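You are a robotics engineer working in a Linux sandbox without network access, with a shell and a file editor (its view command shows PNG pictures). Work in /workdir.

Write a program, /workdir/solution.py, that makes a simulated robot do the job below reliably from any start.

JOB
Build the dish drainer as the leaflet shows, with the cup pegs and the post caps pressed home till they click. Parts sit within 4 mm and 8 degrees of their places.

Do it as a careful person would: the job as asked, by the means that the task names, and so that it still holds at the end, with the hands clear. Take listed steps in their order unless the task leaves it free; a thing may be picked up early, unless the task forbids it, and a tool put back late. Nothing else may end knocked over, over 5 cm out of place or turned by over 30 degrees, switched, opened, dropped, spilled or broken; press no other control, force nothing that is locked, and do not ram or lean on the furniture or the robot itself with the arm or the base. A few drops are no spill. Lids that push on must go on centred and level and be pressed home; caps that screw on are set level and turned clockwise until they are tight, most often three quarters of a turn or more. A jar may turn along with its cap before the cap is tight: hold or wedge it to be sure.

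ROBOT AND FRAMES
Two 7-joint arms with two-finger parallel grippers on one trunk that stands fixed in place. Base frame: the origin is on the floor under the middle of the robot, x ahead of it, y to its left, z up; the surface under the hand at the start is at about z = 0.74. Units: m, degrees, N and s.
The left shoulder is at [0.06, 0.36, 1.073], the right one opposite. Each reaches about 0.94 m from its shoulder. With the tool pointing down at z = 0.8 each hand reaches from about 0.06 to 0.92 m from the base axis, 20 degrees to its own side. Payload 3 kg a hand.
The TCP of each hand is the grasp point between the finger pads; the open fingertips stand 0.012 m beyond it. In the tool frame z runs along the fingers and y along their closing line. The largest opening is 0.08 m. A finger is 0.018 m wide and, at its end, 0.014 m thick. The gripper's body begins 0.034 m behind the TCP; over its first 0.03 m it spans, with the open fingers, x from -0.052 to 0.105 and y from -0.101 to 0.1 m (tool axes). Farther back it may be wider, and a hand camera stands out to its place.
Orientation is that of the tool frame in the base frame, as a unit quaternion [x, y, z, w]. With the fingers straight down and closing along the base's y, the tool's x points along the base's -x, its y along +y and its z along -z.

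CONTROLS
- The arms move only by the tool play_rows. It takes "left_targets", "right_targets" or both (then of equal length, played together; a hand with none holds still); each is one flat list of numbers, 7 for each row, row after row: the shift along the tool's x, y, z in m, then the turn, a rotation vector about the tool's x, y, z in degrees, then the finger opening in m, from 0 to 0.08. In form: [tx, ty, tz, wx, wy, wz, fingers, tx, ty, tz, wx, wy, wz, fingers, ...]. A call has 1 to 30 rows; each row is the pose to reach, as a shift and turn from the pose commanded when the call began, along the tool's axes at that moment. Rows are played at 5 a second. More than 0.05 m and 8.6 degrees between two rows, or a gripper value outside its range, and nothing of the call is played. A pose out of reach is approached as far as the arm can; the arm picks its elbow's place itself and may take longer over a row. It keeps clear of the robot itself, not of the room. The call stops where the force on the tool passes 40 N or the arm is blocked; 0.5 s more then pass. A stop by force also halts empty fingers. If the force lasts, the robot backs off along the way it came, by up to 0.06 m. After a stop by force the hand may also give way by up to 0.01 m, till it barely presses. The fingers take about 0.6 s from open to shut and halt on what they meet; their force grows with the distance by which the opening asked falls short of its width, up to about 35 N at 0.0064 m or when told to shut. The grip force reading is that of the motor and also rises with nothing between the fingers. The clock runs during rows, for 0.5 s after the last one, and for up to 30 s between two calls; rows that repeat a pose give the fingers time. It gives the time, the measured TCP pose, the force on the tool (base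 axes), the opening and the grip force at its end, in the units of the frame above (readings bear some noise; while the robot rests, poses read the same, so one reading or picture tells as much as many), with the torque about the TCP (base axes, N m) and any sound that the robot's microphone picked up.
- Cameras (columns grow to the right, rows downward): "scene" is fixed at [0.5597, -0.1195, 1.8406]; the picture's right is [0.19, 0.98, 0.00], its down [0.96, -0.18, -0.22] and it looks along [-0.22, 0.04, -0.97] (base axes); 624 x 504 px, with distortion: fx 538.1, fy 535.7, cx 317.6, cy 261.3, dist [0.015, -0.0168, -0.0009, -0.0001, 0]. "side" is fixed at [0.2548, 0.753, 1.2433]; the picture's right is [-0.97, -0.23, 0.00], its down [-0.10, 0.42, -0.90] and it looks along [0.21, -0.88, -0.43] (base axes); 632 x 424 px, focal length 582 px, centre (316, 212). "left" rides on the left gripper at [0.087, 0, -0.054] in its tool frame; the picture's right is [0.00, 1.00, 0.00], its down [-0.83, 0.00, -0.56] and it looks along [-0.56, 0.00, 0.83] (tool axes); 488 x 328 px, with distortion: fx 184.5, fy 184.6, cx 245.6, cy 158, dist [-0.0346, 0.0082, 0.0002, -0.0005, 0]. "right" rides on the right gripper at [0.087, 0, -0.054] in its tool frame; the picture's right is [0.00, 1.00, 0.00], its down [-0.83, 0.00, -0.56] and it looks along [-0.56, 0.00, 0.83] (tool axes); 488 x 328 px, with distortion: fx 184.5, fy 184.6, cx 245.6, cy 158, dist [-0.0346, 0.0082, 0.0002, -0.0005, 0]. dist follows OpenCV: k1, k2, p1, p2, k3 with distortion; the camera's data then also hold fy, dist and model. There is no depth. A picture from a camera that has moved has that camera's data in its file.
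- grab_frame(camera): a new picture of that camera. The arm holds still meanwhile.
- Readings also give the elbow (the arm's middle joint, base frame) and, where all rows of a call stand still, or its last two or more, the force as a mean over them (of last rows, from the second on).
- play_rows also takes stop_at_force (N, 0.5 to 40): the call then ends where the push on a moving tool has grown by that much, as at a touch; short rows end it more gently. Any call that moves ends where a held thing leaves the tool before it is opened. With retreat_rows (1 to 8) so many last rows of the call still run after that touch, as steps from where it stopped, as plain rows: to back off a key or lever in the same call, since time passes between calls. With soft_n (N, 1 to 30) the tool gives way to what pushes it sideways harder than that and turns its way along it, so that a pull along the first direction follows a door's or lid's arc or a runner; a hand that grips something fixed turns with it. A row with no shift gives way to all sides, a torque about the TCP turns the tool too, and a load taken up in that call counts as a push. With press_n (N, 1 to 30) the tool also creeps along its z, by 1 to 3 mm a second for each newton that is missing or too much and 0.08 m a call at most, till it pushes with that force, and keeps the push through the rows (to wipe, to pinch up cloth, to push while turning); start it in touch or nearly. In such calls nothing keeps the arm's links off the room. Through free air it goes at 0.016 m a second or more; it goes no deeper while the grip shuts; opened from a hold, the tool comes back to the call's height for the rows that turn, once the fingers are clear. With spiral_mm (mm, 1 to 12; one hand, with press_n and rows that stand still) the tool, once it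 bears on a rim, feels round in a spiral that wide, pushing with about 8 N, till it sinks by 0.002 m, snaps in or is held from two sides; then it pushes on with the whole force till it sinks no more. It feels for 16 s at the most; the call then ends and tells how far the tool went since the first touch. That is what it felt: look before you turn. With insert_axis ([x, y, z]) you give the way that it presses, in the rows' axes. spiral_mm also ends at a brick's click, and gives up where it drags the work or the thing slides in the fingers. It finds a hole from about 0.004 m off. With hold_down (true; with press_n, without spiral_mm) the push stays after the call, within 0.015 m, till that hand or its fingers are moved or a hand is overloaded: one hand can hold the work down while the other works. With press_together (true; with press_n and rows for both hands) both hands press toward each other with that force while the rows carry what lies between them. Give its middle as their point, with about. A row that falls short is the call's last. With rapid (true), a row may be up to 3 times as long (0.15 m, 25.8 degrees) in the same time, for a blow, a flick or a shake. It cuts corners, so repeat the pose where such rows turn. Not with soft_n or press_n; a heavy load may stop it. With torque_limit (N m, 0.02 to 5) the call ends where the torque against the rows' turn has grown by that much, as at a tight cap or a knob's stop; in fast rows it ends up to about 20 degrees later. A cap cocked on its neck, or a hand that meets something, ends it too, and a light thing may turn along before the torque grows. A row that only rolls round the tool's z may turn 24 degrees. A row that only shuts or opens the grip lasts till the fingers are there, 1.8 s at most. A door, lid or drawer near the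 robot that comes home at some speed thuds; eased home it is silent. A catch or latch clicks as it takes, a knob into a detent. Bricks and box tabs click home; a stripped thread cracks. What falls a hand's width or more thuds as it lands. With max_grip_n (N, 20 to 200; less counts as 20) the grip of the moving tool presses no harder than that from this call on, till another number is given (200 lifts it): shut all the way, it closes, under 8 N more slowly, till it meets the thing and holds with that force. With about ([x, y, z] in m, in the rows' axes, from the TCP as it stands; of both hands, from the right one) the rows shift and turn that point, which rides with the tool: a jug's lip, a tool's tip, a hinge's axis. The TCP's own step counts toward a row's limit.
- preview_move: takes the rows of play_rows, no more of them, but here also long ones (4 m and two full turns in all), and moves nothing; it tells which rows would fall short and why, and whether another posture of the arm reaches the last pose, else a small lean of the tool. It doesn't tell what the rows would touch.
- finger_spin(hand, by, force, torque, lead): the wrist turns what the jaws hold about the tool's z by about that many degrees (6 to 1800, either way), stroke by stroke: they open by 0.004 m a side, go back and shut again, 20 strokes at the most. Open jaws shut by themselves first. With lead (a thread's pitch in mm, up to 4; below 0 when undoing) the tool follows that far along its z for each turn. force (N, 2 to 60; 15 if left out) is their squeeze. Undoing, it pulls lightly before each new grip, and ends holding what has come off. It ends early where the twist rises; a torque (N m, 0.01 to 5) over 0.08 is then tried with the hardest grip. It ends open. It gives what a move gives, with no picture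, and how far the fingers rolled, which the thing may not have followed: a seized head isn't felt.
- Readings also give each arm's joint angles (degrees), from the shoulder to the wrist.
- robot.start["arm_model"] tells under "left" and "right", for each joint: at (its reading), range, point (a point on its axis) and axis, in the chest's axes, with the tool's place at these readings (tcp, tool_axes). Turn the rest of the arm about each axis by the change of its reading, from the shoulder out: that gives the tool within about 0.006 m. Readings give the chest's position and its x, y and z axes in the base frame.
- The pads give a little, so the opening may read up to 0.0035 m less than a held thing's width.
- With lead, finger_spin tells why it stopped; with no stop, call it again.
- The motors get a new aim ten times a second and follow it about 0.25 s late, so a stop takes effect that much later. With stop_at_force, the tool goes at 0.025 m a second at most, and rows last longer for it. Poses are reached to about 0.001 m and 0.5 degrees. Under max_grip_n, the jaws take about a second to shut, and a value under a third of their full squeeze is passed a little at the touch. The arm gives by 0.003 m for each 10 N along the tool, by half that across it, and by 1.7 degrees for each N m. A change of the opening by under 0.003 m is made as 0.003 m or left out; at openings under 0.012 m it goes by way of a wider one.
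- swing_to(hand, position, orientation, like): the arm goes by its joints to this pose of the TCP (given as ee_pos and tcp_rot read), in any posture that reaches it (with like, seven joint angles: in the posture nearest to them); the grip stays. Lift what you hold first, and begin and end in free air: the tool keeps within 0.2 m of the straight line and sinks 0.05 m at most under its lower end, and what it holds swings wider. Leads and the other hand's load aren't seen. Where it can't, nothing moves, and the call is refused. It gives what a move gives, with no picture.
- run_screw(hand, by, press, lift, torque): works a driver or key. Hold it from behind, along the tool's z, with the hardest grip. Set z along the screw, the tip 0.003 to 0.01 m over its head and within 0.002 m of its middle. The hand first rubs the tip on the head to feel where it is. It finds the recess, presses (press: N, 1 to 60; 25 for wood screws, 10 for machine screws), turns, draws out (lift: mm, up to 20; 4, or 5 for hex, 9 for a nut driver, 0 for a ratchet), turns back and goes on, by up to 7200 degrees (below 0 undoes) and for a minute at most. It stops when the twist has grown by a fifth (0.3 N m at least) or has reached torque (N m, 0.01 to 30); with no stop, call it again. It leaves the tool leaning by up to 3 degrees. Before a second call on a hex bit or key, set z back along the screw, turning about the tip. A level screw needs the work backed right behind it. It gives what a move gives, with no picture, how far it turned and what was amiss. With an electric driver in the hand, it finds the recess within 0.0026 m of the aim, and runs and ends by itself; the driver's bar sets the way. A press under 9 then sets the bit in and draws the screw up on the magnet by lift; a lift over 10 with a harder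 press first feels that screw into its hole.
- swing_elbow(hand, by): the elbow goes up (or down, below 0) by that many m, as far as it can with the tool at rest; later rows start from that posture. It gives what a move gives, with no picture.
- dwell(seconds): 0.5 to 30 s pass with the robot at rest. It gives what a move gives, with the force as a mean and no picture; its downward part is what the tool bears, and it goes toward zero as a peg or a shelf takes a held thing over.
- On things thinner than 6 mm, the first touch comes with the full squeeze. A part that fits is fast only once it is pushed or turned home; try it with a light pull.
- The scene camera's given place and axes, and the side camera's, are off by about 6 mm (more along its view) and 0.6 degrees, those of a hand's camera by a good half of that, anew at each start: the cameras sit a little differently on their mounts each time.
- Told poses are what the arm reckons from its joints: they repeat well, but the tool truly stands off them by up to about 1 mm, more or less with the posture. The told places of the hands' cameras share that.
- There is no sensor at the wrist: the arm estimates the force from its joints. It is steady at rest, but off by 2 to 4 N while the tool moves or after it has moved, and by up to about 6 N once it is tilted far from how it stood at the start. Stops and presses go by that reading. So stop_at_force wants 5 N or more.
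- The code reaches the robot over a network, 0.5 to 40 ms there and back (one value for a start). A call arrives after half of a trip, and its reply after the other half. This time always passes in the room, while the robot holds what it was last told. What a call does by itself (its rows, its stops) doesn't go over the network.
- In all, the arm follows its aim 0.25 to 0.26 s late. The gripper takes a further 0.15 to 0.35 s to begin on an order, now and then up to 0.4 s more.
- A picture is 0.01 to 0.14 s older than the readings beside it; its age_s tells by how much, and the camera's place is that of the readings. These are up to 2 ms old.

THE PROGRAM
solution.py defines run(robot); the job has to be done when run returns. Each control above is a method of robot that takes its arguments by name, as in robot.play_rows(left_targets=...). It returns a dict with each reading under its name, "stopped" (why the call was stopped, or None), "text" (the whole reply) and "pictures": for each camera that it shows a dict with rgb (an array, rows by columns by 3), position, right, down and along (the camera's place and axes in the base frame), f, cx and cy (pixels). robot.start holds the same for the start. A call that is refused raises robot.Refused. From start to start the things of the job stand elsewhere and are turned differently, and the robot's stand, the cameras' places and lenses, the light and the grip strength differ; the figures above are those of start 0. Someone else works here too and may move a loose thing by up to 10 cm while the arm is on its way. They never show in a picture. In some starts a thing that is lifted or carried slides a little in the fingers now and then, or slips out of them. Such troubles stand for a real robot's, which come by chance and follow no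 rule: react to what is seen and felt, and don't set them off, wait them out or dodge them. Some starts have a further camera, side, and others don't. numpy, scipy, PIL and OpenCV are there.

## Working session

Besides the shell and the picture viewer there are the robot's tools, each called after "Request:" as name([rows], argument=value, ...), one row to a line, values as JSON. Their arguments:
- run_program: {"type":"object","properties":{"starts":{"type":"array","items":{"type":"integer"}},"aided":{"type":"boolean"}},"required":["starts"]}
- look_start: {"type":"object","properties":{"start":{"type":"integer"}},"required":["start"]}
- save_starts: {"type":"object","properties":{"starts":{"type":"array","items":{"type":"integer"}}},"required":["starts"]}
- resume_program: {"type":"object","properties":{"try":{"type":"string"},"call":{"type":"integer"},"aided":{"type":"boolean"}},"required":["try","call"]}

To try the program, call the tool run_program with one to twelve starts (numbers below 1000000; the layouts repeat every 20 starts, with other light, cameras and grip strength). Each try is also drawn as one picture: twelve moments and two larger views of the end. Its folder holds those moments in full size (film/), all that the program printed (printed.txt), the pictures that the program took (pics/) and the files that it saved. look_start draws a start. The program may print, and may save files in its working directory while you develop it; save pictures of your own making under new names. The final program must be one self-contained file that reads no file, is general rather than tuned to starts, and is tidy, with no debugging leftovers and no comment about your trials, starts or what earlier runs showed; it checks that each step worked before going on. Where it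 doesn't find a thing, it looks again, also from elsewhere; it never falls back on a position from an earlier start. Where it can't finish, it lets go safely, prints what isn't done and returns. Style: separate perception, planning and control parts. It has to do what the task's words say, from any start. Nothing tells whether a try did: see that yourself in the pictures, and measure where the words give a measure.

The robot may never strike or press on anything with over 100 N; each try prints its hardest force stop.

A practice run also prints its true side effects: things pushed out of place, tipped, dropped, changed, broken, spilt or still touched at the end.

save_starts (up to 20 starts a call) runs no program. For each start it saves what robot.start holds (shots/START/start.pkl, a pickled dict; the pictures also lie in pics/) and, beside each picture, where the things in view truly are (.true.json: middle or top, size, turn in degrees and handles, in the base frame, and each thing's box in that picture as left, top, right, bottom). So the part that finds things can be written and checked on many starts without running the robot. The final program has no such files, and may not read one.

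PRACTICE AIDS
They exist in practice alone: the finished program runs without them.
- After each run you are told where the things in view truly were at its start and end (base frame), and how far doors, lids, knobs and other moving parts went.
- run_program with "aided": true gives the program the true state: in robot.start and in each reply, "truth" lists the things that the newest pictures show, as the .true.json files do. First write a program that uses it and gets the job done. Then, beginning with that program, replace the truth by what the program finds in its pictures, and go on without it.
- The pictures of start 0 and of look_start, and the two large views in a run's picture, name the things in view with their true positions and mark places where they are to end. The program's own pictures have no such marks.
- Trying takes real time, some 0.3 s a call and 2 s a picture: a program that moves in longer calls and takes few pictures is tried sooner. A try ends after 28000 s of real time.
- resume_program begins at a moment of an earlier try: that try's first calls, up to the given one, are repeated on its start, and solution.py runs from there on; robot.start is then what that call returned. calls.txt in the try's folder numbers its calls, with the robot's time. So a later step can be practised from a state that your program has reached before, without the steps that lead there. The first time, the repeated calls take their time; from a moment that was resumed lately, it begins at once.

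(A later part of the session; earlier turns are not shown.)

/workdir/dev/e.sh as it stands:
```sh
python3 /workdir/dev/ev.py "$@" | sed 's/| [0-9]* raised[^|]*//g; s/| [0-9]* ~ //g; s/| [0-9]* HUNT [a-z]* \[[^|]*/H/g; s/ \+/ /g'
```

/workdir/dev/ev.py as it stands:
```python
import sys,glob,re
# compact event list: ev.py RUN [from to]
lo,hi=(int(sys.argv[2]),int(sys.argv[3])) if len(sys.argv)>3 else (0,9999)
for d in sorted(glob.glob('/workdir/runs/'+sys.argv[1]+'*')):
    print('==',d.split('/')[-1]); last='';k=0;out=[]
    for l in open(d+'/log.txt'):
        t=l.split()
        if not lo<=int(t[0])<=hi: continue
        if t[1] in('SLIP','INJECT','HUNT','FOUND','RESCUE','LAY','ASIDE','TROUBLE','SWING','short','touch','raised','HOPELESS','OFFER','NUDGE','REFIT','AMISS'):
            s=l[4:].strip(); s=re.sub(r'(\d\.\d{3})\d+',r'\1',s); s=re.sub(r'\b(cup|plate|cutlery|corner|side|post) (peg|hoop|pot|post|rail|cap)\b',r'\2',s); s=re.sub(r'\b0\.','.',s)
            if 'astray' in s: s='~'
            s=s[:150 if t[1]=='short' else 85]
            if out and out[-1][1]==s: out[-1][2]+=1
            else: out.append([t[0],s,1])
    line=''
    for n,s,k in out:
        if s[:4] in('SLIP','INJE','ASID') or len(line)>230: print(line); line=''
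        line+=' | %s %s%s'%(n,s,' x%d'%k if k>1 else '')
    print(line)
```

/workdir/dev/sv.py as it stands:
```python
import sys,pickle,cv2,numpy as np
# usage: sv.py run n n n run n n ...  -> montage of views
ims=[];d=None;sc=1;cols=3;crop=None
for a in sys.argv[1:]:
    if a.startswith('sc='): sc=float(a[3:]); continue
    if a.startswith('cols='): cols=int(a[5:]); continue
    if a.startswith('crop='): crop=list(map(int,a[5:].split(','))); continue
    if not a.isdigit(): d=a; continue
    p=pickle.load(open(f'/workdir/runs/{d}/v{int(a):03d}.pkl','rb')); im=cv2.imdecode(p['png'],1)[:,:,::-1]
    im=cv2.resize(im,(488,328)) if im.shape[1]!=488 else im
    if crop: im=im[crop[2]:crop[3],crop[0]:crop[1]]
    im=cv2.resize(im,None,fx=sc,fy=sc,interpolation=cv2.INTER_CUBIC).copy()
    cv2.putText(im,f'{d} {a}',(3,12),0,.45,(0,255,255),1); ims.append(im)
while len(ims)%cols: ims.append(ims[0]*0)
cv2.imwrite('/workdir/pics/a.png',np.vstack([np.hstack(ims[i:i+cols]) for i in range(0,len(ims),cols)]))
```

Request:
run_program(starts=[0,4,9,12,17,18], aided=true)

```text
start 0: the program ran to its end; ended at 1926 s after 746 calls; force stops 0; side effects: none; picture: runs/029_start0/film.png
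truly, at the start (base frame, m): drainer base middle [0.497, -0.105, 0.755], turned -91.0 degrees; plate hoop middle [0.516, -0.351, 0.791], turned -90.0 degrees; corner post middle [0.536, 0.269, 0.809], turned -90.0 degrees; plate hoop middle [0.516, -0.397, 0.791], turned -90.0 degrees; corner post middle [0.536, 0.223, 0.809], turned -90.0 degrees; plate hoop middle [0.516, -0.443, 0.791], turned -90.0 degrees; corner post middle [0.536, 0.177, 0.809], turned -90.0 degrees; plate hoop middle [0.516, -0.489, 0.791], turned -90.0 degrees; corner post middle [0.536, 0.131, 0.809], turned -90.0 degrees; cutlery pot middle [0.367, -0.387, 0.79], turned -129.0 degrees; side rail middle [0.293, -0.209, 0.747], turned -87.0 degrees; cutlery pot middle [0.418, -0.504, 0.79], turned 91.0 degrees; side rail middle [0.338, -0.111, 0.747], turned -91.0 degrees; cup peg middle [0.466, 0.269, 0.792], turned -90.0 degrees; post cap middle [0.371, 0.18, 0.749], turned -102.0 degrees; cup peg middle [0.466, 0.223, 0.792], turned -90.0 degrees
truly, at the end (base frame, m): drainer base middle [0.497, -0.105, 0.755], turned -91.0 degrees; plate hoop middle [0.501, 0.038, 0.797], turned -91.0 degrees; corner post middle [0.353, 0.012, 0.754], turned -76.0 degrees; plate hoop middle [0.5, 0.001, 0.797], turned -91.0 degrees; corner post middle [0.583, 0.058, 0.816], turned -136.0 degrees; plate hoop middle [0.499, -0.033, 0.797], turned -91.0 degrees; corner post middle [0.412, -0.268, 0.816], turned -103.0 degrees; plate hoop middle [0.498, -0.064, 0.797], turned -91.0 degrees; corner post middle [0.576, -0.271, 0.816], turned -151.0 degrees; cutlery pot middle [0.529, -0.232, 0.8], turned -115.0 degrees; side rail middle [0.293, -0.209, 0.747], turned -87.0 degrees; cutlery pot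 middle [0.461, -0.231, 0.8], turned -150.0 degrees; side rail middle [0.626, 0.13, 0.747], turned -91.0 degrees; cup peg middle [0.459, -0.166, 0.799], turned -107.0 degrees; post cap middle [0.371, 0.18, 0.749], turned -102.0 degrees; cup peg middle [0.535, -0.168, 0.799], turned -106.0 degrees
Gave up: no further corner post was found that the hands can get at.
Not fitted: 1 x corner post, 2 x side rail, 4 x post cap

start 4: the program ran to its end; ended at 926 s after 524 calls; force stops 0; side effects: none; picture: runs/029_start4/film.png
truly, at the start (base frame, m): drainer base middle [0.514, -0.183, 0.755], turned -91.0 degrees; plate hoop middle [0.516, -0.401, 0.791], turned -90.0 degrees; corner post middle [0.536, 0.219, 0.809], turned -90.0 degrees; plate hoop middle [0.516, -0.447, 0.791], turned -90.0 degrees; corner post middle [0.536, 0.173, 0.809], turned -90.0 degrees; plate hoop middle [0.516, -0.493, 0.791], turned -90.0 degrees; corner post middle [0.536, 0.127, 0.809], turned -90.0 degrees; plate hoop middle [0.516, -0.539, 0.791], turned -90.0 degrees; corner post middle [0.536, 0.081, 0.809], turned -90.0 degrees; cutlery pot middle [0.354, -0.404, 0.79], turned 86.0 degrees; side rail middle [0.295, -0.224, 0.747], turned -91.0 degrees; cutlery pot middle [0.32, -0.498, 0.79], turned 68.0 degrees; side rail middle [0.341, -0.115, 0.747], turned -89.0 degrees; cup peg middle [0.466, 0.219, 0.792], turned -90.0 degrees; post cap middle [0.408, 0.106, 0.749], turned -18.0 degrees; cup peg middle [0.466, 0.173, 0.792], turned -90.0 degrees
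truly, at the end (base frame, m): drainer base middle [0.514, -0.183, 0.755], turned -91.0 degrees; plate hoop middle [0.516, -0.04, 0.797], turned -91.0 degrees; corner post middle [0.434, -0.017, 0.816], turned -106.0 degrees; plate hoop middle [0.515, -0.077, 0.797], turned -91.0 degrees; corner post middle [0.598, -0.019, 0.816], turned -135.0 degrees; plate hoop middle [0.515, -0.111, 0.797], turned -91.0 degrees; corner post middle [0.429, -0.347, 0.816], turned -151.0 degrees; plate hoop middle [0.514, -0.145, 0.797], turned -91.0 degrees; corner post middle [0.593, -0.349, 0.816], turned -146.0 degrees; cutlery pot middle [0.547, -0.31, 0.8], turned 115.0 degrees; side rail middle [0.432, -0.182, 0.862], turned -91.0 degrees; cutlery pot middle [0.478, -0.309, 0.8], turned 67.0 degrees; side rail middle [0.595, -0.185, 0.862], turned -91.0 degrees; cup peg middle [0.475, -0.244, 0.799], turned -106.0 degrees; post cap middle [0.593, -0.349, 0.878], turned -130.0 degrees; cup peg middle [0.551, -0.245, 0.799], turned -92.0 degrees

start 9: the program ran to its end; ended at 1537 s after 743 calls; force stops 0; side effects: none; picture: runs/029_start9/film.png
truly, at the start (base frame, m): drainer base middle [0.527, -0.247, 0.755], turned -92.0 degrees; plate hoop middle [0.566, -0.451, 0.791], turned -90.0 degrees; corner post middle [0.586, 0.169, 0.809], turned -90.0 degrees; plate hoop middle [0.566, -0.497, 0.791], turned -90.0 degrees; corner post middle [0.586, 0.123, 0.809], turned -90.0 degrees; plate hoop middle [0.566, -0.543, 0.791], turned -90.0 degrees; corner post middle [0.586, 0.077, 0.809], turned -90.0 degrees; plate hoop middle [0.566, -0.589, 0.791], turned -90.0 degrees; corner post middle [0.586, 0.031, 0.809], turned -90.0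 degrees; cutlery pot middle [0.456, -0.523, 0.79], turned 112.0 degrees; side rail middle [0.339, -0.159, 0.747], turned -94.0 degrees; cutlery pot middle [0.35, -0.485, 0.79], turned -176.0 degrees; side rail middle [0.392, -0.24, 0.747], turned 88.0 degrees; cup peg middle [0.516, 0.169, 0.792], turned -90.0 degrees; post cap middle [0.411, 0.166, 0.749], turned 157.0 degrees; cup peg middle [0.516, 0.123, 0.792], turned -90.0 degrees
truly, at the end (base frame, m): drainer base middle [0.527, -0.247, 0.755], turned -92.0 degrees; plate hoop middle [0.531, -0.104, 0.797], turned -92.0 degrees; corner post middle [0.45, -0.08, 0.816], turned -106.0 degrees; plate hoop middle [0.53, -0.141, 0.797], turned -91.0 degrees; corner post middle [0.614, -0.084, 0.816], turned -126.0 degrees; plate hoop middle [0.529, -0.175, 0.797], turned -92.0 degrees; corner post middle [0.441, -0.409, 0.816], turned -151.0 degrees; plate hoop middle [0.528, -0.209, 0.797], turned -91.0 degrees; corner post middle [0.605, -0.413, 0.816], turned -151.0 degrees; cutlery pot middle [0.558, -0.374, 0.8], turned 125.0 degrees; side rail middle [0.609, -0.249, 0.862], turned -91.0 degrees; cutlery pot middle [0.49, -0.372, 0.8], turned -178.0 degrees; side rail middle [0.445, -0.245, 0.862], turned 88.0 degrees; cup peg middle [0.488, -0.308, 0.799], turned -5.0 degrees; post cap middle [0.441, -0.409, 0.878], turned -119.0 degrees; cup peg middle [0.564, -0.31, 0.799], turned -91.0 degrees

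start 12: the program ran to its end; ended at 411 s after 197 calls; force stops 0; side effects: none; picture: runs/029_start12/film.png
truly, at the start (base frame, m): drainer base middle [0.508, -0.158, 0.755], turned -95.0 degrees; plate hoop middle [0.516, -0.401, 0.791], turned -90.0 degrees; corner post middle [0.536, 0.219, 0.809], turned -90.0 degrees; plate hoop middle [0.516, -0.447, 0.791], turned -90.0 degrees; corner post middle [0.536, 0.173, 0.809], turned -90.0 degrees; plate hoop middle [0.516, -0.493, 0.791], turned -90.0 degrees; corner post middle [0.536, 0.127, 0.809], turned -90.0 degrees; plate hoop middle [0.516, -0.539, 0.791], turned -90.0 degrees; corner post middle [0.536, 0.081, 0.809], turned -90.0 degrees; cutlery pot middle [0.322, -0.437, 0.79], turned -18.0 degrees; side rail middle [0.29, -0.153, 0.747], turned -89.0 degrees; cutlery pot middle [0.347, -0.542, 0.79], turned -2.0 degrees; side rail middle [0.354, -0.202, 0.747], turned -91.0 degrees; cup peg middle [0.466, 0.219, 0.792], turned -90.0 degrees; post cap middle [0.578, 0.086, 0.749], turned -18.0 degrees; cup peg middle [0.466, 0.173, 0.792], turned -90.0 degrees
truly, at the end (base frame, m): drainer base middle [0.508, -0.158, 0.755], turned -95.0 degrees; plate hoop middle [0.52, -0.016, 0.797], turned -95.0 degrees; corner post middle [0.536, 0.219, 0.809], turned -90.0 degrees; plate hoop middle [0.517, -0.05, 0.797], turned -95.0 degrees; corner post middle [0.536, 0.173, 0.809], turned -90.0 degrees; plate hoop middle [0.514, -0.086, 0.797], turned -95.0 degrees; corner post middle [0.536, 0.127, 0.809], turned -90.0 degrees; plate hoop middle [0.511, -0.121, 0.797], turned -95.0 degrees; corner post middle [0.536, 0.081, 0.809], turned -90.0 degrees; cutlery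 pot middle [0.322, -0.437, 0.79], turned -18.0 degrees; side rail middle [0.29, -0.153, 0.747], turned -89.0 degrees; cutlery pot middle [0.347, -0.542, 0.79], turned -2.0 degrees; side rail middle [0.351, -0.203, 0.747], turned -91.0 degrees; cup peg middle [0.466, 0.219, 0.792], turned -90.0 degrees; post cap middle [0.578, 0.086, 0.749], turned -18.0 degrees; cup peg middle [0.466, 0.173, 0.792], turned -90.0 degrees
Gave up: hopeless.
Not fitted: 3 x cup peg, 2 x cutlery pot, 4 x corner post, 2 x side rail, 4 x post cap

start 17: the program ran to its end; ended at 1636 s after 743 calls; force stops 0; side effects: none; picture: runs/029_start17/film.png
truly, at the start (base frame, m): drainer base middle [0.509, -0.161, 0.755], turned -93.0 degrees; plate hoop middle [0.516, -0.401, 0.791], turned -90.0 degrees; corner post middle [0.536, 0.219, 0.809], turned -90.0 degrees; plate hoop middle [0.516, -0.447, 0.791], turned -90.0 degrees; corner post middle [0.536, 0.173, 0.809], turned -90.0 degrees; plate hoop middle [0.516, -0.493, 0.791], turned -90.0 degrees; corner post middle [0.536, 0.127, 0.809], turned -90.0 degrees; plate hoop middle [0.516, -0.539, 0.791], turned -90.0 degrees; corner post middle [0.536, 0.081, 0.809], turned -90.0 degrees; cutlery pot middle [0.297, -0.395, 0.79], turned 91.0 degrees; side rail middle [0.292, -0.126, 0.747], turned -87.0 degrees; cutlery pot middle [0.327, -0.497, 0.79], turned 52.0 degrees; side rail middle [0.359, -0.238, 0.747], turned 91.0 degrees; cup peg middle [0.466, 0.219, 0.792], turned -90.0 degrees; post cap middle [0.365, 0.136, 0.749], turned 32.0 degrees; cup peg middle [0.466, 0.173, 0.792], turned -90.0 degrees
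truly, at the end (base frame, m): drainer base middle [0.509, -0.161, 0.755], turned -93.0 degrees; plate hoop middle [0.517, -0.021, 0.797], turned -93.0 degrees; corner post middle [0.437, 0.008, 0.816], turned -104.0 degrees; plate hoop middle [0.515, -0.055, 0.797], turned -94.0 degrees; corner post middle [0.601, -0.001, 0.816], turned -138.0 degrees; plate hoop middle [0.514, -0.086, 0.797], turned 87.0 degrees; corner post middle [0.417, -0.32, 0.816], turned -154.0 degrees; plate hoop middle [0.511, -0.123, 0.797], turned -93.0 degrees; corner post middle [0.581, -0.331, 0.816], turned -153.0 degrees; cutlery pot middle [0.468, -0.285, 0.8], turned -63.0 degrees; side rail middle [0.59, -0.166, 0.862], turned -93.0 degrees; cutlery pot middle [0.536, -0.289, 0.8], turned 80.0 degrees; side rail middle [0.427, -0.156, 0.862], turned 87.0 degrees; cup peg middle [0.468, -0.221, 0.799], turned -109.0 degrees; post cap middle [0.417, -0.32, 0.878], turned 78.0 degrees; cup peg middle [0.544, -0.225, 0.799], turned -79.0 degrees
Gave up: hopeless.
Not fitted: 2 x post cap

start 18: the program ran to its end; ended at 1400 s after 629 calls; force stops 0; side effects: none; picture: runs/029_start18/film.png
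truly, at the start (base frame, m): drainer base middle [0.611, -0.055, 0.755], turned -90.0 degrees; plate hoop middle [0.616, -0.301, 0.791], turned -90.0 degrees; corner post middle [0.636, 0.319, 0.809], turned -90.0 degrees; plate hoop middle [0.616, -0.347, 0.791], turned -90.0 degrees; corner post middle [0.636, 0.273, 0.809], turned -90.0 degrees; plate hoop middle [0.616, -0.393, 0.791], turned -90.0 degrees; corner post middle [0.636, 0.227, 0.809], turned -90.0 degrees; plate hoop middle [0.616, -0.439, 0.791], turned -90.0 degrees; corner post middle [0.636, 0.181, 0.809], turned -90.0 degrees; cutlery pot middle [0.404, -0.297, 0.79], turned 27.0 degrees; side rail middle [0.386, -0.065, 0.747], turned -92.0 degrees; cutlery pot middle [0.44, -0.421, 0.79], turned 116.0 degrees; side rail middle [0.469, -0.012, 0.747], turned -94.0 degrees; cup peg middle [0.566, 0.319, 0.792], turned -90.0 degrees; post cap middle [0.748, 0.237, 0.749], turned -161.0 degrees; cup peg middle [0.566, 0.273, 0.792], turned -90.0 degrees
truly, at the end (base frame, m): drainer base middle [0.612, -0.055, 0.755], turned -90.0 degrees; plate hoop middle [0.611, 0.084, 0.797], turned -90.0 degrees; corner post middle [0.636, 0.319, 0.809], turned -90.0 degrees; plate hoop middle [0.611, 0.049, 0.797], turned -90.0 degrees; corner post middle [0.742, 0.083, 0.748], turned -4.0 degrees; plate hoop middle [0.611, 0.017, 0.797], turned -90.0 degrees; corner post middle [0.531, -0.221, 0.816], turned -149.0 degrees; plate hoop middle [0.611, -0.018, 0.797], turned -89.0 degrees; corner post middle [0.695, -0.22, 0.816], turned -105.0 degrees; cutlery pot middle [0.647, -0.181, 0.8], turned 43.0 degrees; side rail middle [0.386, -0.065, 0.747], turned -92.0 degrees; cutlery pot middle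 [0.579, -0.182, 0.8], turned 109.0 degrees; side rail middle [0.445, -0.01, 0.747], turned -89.0 degrees; cup peg middle [0.574, -0.118, 0.799], turned 137.0 degrees; post cap middle [0.748, 0.237, 0.749], turned -161.0 degrees; cup peg middle [0.65, -0.117, 0.799], turned -74.0 degrees
Gave up: hopeless.
Not fitted: 2 x corner post, 2 x side rail, 4 x post cap
```

```bash
cd /workdir; sh dev/e.sh 029 | cut -c1-330
```

```text
== 029_start0

 | 057 INJECT (.347 -.067 .869 -165.7) H| 067 FOUND peg [.36 -.12 .75] 95 true [-109 -339 -41.8] 0 | 067 NUDGE peg right (.358 -.048 .758 -177.3) [2.72 -20 0] [.11 -2.3 -0] False 
 H| 079 FOUND peg [.36 -.13 .75] 93 true [-108 -355 -43.2] 0 | 079 NUDGE peg right (.359 -.064 .758 -177.6) [2.43 -20 0] [.1 -2.3 -0] False
 H| 091 FOUND peg [.36 -.15 .75] 93 true [-108 -372 -43.2] 0
 | 091 NUDGE peg right (.360 -.082 .758 -178.1) [1.9 -20 0] [.08 -2.3 -0] False | 093 SWING right (.380 -.679 1.081 -179.9) [95 21 -142 135 14 63 -56] H
 | 103 FOUND peg [.36 -.17 .75] 93 true [-108 -389 -41.4] 0 | 103 NUDGE peg right (.360 -.098 .759 -178.6) [1.41 -20 0] [.06 -2.3 -0] False H
 | 115 FOUND peg [.36 -.18 .75] 92 true [-108 -406 -43.6] 0 | 115 RESCUE peg 1 left 11.8 True skew 0 [rail] [-6 -0 38] [-89.3 2.39 -0] .027
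 | 115 ASIDE rail 0 left (.337 -.111 .740 -.7) (.327 .028 .740 -.7) [1.3 t180 o33] [.8 t180 
 | 119 INJECT (.327 .027 .784 89.3) H| 124 SWING left (.380 .680 1.081 179.9) [-128 82 117 129 -66 106 5] | 129 FOUND rail [.33 .03 .75] 0 true [.29 -.11 0] 0 | 129 RESCUE peg 1 left 1.8 True skew 0 [] [-6 -0 38] [-89.3 2.39 -0] .027
 | 133 OFFER left [4 10 36 153 137 72 -172]
 | 182 INJECT (.348 .069 .891 -144.6) H| 192 FOUND post [.35 -.01 .75] 91 true [-1.24 -.69 .58] 90 | 192 NUDGE post left (.349 .074 .756 -180.0) [.010 -0 -0] [0 -2.3 -0] False H
 | 204 FOUND post [.35 -.03 .75] 91 true [-1.32 .46 .44] 90 | 204 NUDGE post left (.348 .055 .756 -179.7) [.29 -0 -0] [.01 -2.3 -0] False H| 216 FOUND post [.35 -.05 .75] 92 true [-1.37 -1.22 .95] 90
 | 216 RESCUE post 1 left 17.5 True skew 15 [rail] [-5.8 -.36 40.5] [-74.8 -13.4 -0] .036
 | 216 ASIDE rail 0 right (.325 .029 .740 -1.2) (.620 .089 .740 -1.2) [1.9 t0 o33] [2.4 t0 o | 221 RESCUE post 1 left 7.5 True skew 15 [] [-5.8 -.36 40.5] [-74.8 -13.4 -0] .036 | 225 OFFER left [14 20 22 152 134 94 -178]
 | 234 ASIDE rail 0 left (.620 .089 .740 -1.2) (.625 .129 .740 -1.2) [2.5 t180 o33] [2.4 t18
 | 250 INJECT (.429 .081 .906 165.5) | 250 SWING left (.384 .680 1.077 179.8) [-134 70 114 129 -59 95 1] HHHH
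 H
== 029_start12

 | 015 ASIDE rail 0 left (.355 -.202 .740 -1.0) (.350 -.202 .740 -1.0) [.8 t180 o33] [.8 t18 
 | 064 INJECT (.470 -.159 .855 -169.6) H| 074 FOUND peg [.51 -.16 .76] 92 true [48.2 -338 -31.9] 0 | 074 HOPELESS peg [.51 -.16 .76]
== 029_start17

 | 015 ASIDE rail 0 left (.359 -.239 .740 1.2) (.354 -.219 .740 1.2) [.8 t180 o33] [.8 t180 
 | 020 ASIDE cap 0 right (.411 .064 .740 .0) (.391 .084 .740 .0) [2.2 t15 o37] [.0 t20 o37] | 024 SWING right (.381 -.681 1.076 180.0) [-131 76 115 129 -63 100 3] | 031 short right (.516 -.023 .980 176.8) [18.7 -.87 29.4 -.53 -.22 .21] [71 30 -29 101 164 -33 -116] [ 2 (row 2: joint 5, 6 at its end (1 is at the shoulde
 | 032 ASIDE rail 0 left (.354 -.219 .740 1.2) (.349 -.219 .740 1.2) [.8 t180 o33] [.8 t180 | 032 short right (.380 -.680 1.080 180.0) [-136 654 125 -.12 -31.2 2.9] [72 29 -30 102 162 -33 -116] [ 1 (row 1: joint 5, 6 at its end (1 is at the shoulde
 | 032 short right (.380 -.680 1.080 180.0) [-135 653 116 -.46 -31.8 3.14] [72 27 -30 102 162 -33 -116] [ 1 (row 1: joint 5, 6 at its end (1 is at the should | 032 short right (.515 -.027 1.080 176.3) [56.7 -3.23 90.8 -.69 -.56 -.28] [74 27 -33 103 163 -32 -118] [w 1 (row 1: joint 5, 6 at its end (1 is at the sho
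 | 032 SWING right (.514 -.028 .972 176.7) [74 27 -33 103 163 -32 -118]
 | 048 INJECT (.514 -.161 .885 177.2) H| 058 FOUND hoop [.34 -.07 .76] 103 true [1.21 -.43 2.6] 101 | 058 RESCUE hoop 2 right 2.1 True skew 0 [] [-42 -7.73 11.9] [47.1 -1.86 -0] .02 | 062 OFFER right [6 21 30 152 133 91 -180]
 | 082 INJECT (.451 .061 .872 179.3) H| 092 FOUND peg [.37 .03 .75] 93 true [-98.9 -139 -41.6] 0 | 092 RESCUE peg 0 left 1.9 True skew 0 [] [-3 0 30] [-99.1 2.93 0] .027 
 | 096 OFFER left [4 10 36 154 137 72 -172] H
 | 137 FOUND pot [.32 -.55 .79] 0 true [-.67 -1.79 0] 0
 | 141 INJECT (.536 -.290 .864 -168.4) H| 151 FOUND pot [.54 -.29 .8] 0 true [.24 -1.07 .74] 0
 | 188 INJECT (.437 .008 .878 161.9) H| 198 FOUND post [.44 .01 .82] 1 true [-.19 -.41 .07] 0
 | 205 INJECT (.590 -.166 .922 -93.3) H| 215 FOUND rail [.59 -.17 .86] 1 true [.68 -1.52 .98] 0 | 226 SWING left (.381 .680 1.081 179.8) [-134 71 115 130 -60 96 1]
 | 229 INJECT (.330 -.086 .869 -154.1) H| 239 FOUND cap [.33 -.1 .75] 0 true [-32.7 -239 0] 0 | 253 SWING right (.380 -.680 1.078 179.9) [-143 54 114 131 -48 83 -7]
 | 256 INJECT (.581 .013 .931 -116.8) H| 271 FOUND cap [.67 -.02 .78] 73 true [250 297 -98.2] 0 | 271 HOPELESS cap [.67 -.02 .78]
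== 029_start18

 | 015 ASIDE rail 0 right (.469 -.012 .740 -4.1) (.454 -.012 .740 -4.1) [.8 t0 o33] [.8 t0 o
 | 039 INJECT (.613 -.273 .877 -179.9) H| 049 FOUND hoop [.61 -.23 .76] 83 true [.12 -.3 1.87] 82 | 049 RESCUE hoop 2 right 1.7 True skew 0 [] [-42 0 14] [90.5 -7.24 0] .02 | 053 OFFER right [29 8 12 153 138 75 -169]
 | 073 INJECT (.522 .173 .871 178.9) H| 083 FOUND peg [.43 .11 .76] 103 true [-135 -161 -34.8] 0 | 083 RESCUE peg 0 right 3.6 True skew 0 [] [-9.18 -.03 27.5] [144 -2.42 -0] .027 | 087 OFFER right [37 18 0 153 138 97 -173]
 | 112 INJECT (.504 .158 .864 177.2) H| 122 FOUND peg [.49 .08 .75] 93 true [.34 .81 1.05] 92 | 122 RESCUE peg 3 right 18.5 False skew 0 [rail] [-5.8 0 1.45] [95.3 12.2 0] .018
 | 122 ASIDE rail 0 right (.455 -.010 .740 -3.9) (.445 -.010 .740 .5) [2.4 t0 o33] [.8 t0 o3 | 127 RESCUE peg 3 right 8.9 False skew 0 [] [-5.8 0 1.45] [95.3 12.2 0] .015 | 131 LAY peg (.378 .260 .760 45.4) [225 10 -0] 95 H
 | 142 FOUND peg [.41 .3 .75] 92 true [.54 .27 1.43] 92 | 142 RESCUE peg 3 right 1.4 True skew 0 [] [-6 0 30] [45.5 2.26 -0] .027 | 145 short right (.380 -.680 1.080 180.0) [4.56 .63 -3.91 .11 .11 .34] [-76 -20 29 135 11 63 -54] []
 H| 155 FOUND peg [.46 .36 .75] 92 true [.28 .56 1.97] 92 | 155 RESCUE peg 3 left 1.0 True skew 0 [] [-3 0 38] [30 2.29 0] .027 | 159 OFFER left [17 9 22 154 138 74 -170] 
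 | 178 INJECT (.462 -.278 .867 172.9) H| 188 FOUND pot [.46 -.28 .79] 0 true [-.45 -.76 0] 0 
 
 | 215 INJECT (.692 .110 .913 165.6) H| 225 FOUND post [.74 .08 .75] 92 true [1.09 .77 1.01] 90 | 225 HOPELESS post [.74 .08 .75]
== 029_start4

 | 064 INJECT (.430 .080 .871 179.7) H| 074 FOUND peg [.39 .06 .75] 94 true [.41 .95 2.11] 92 | 074 RESCUE peg 2 left 1.5 True skew 0 [] [-3 0 38] [-92.5 3.53 0] .027
 | 078 OFFER left [-8 12 47 153 136 70 -173] 
== 029_start9

 | 015 ASIDE rail 0 left (.338 -.159 .740 -3.6) (.328 -.159 .740 -3.6) [.8 t180 o33] [.8 t18
 | 020 ASIDE rail 0 left (.390 -.239 .740 -2.3) (.370 -.239 .740 -2.3) [1.1 t180 o29] [.8 t1
 | 025 ASIDE cap 0 left (.618 -.024 .740 -.0) (.678 .115 .740 -.0) [2.0 t340 o37] [4.3 t175 
 | 072 INJECT (.487 -.251 .872 178.6) HHH| 092 FOUND peg [.51 -.24 .8] 28 true [-10.4 -366 9.86] 0
 | 092 RESCUE peg 1 right 9.4 False skew 0 [] [-4.41 -2.75 58] [44.8 -34.8 14.3] .027 | 096 LAY peg (.436 .048 .760 -91.1) [88.9 20 0] 80 H| 102 SWING left (.378 .679 1.077 -180.0) [-130 81 116 130 -66 104 5]
 | 107 FOUND peg [.45 .04 .75] 92 true [-70.5 -83.6 -43.7] 0 | 107 RESCUE peg 1 right 1.9 True skew 0 [] [-6 0 38] [90.5 1.92 -0] .027 | 111 OFFER right [46 8 -6 154 139 76 -168]
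 | 129 INJECT (.374 -.273 .868 179.1) H| 139 FOUND peg [.44 -.28 .76] 95 true [-4 -.28 .57] 96 | 139 RESCUE peg 3 right 1.9 True skew 0 [] [-7.73 .02 27.9] [.34 -9.62 -0] .027 | 143 OFFER right [42 18 -5 153 139 99 -173]
 | 188 INJECT (.612 -.085 .878 -166.5) H| 198 FOUND post [.61 -.08 .81] 0 true [-1.39 -.87 -1.65] 0
 | 238 INJECT (.379 -.071 .881 -142.8) H| 248 FOUND cap [.38 -.12 .75] 0 true [-2.26 -1.12 0] 0
```

```bash
cd /workdir; python3 dev/sv.py sc=1 cols=3 029_start0 251 252 254 029_start12 70 72 74 029_start17 258 259 269 029_start18 221 222 224; grep stray runs/029_start0/log.txt | awk '$1>250' ; grep stray runs/029_start17/log.txt | awk '$1>256'
```

```text
255    stray corner post [0.35 0.01 0.75] 100 0.5 652 True False
265    stray corner post [0.35 0.01 0.75] 100 0.52 647 True False
261    stray post cap [0.58 -0.01 0.76] 178 0.89 227 True True
261    stray post cap [0.67 -0.05 0.77] 96 0.8 300 True True
261    stray post cap [0.58 -0.01 0.76] 179 0.72 200 False True
261    stray post cap [0.83 -0.06 0.76] 74 0.69 171 True True
261    stray post cap [0.83 -0.06 0.77] 115 0.56 174 False True
266    stray post cap [0.62 -0.08 0.83] 72 0.62 235 True True
266    stray post cap [0.62 -0.08 0.83] 96 0.6 143 True True
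271    stray post cap [0.67 -0.02 0.78] 73 0.78 289 True True
271    stray post cap [0.64 -0.11 0.74] 80 0.65 187 True False
271    stray post cap [0.61 -0.08 0.8] 109 0.62 149 True True
271    stray post cap [0.64 -0.08 0.75] 111 0.58 262 True True
```

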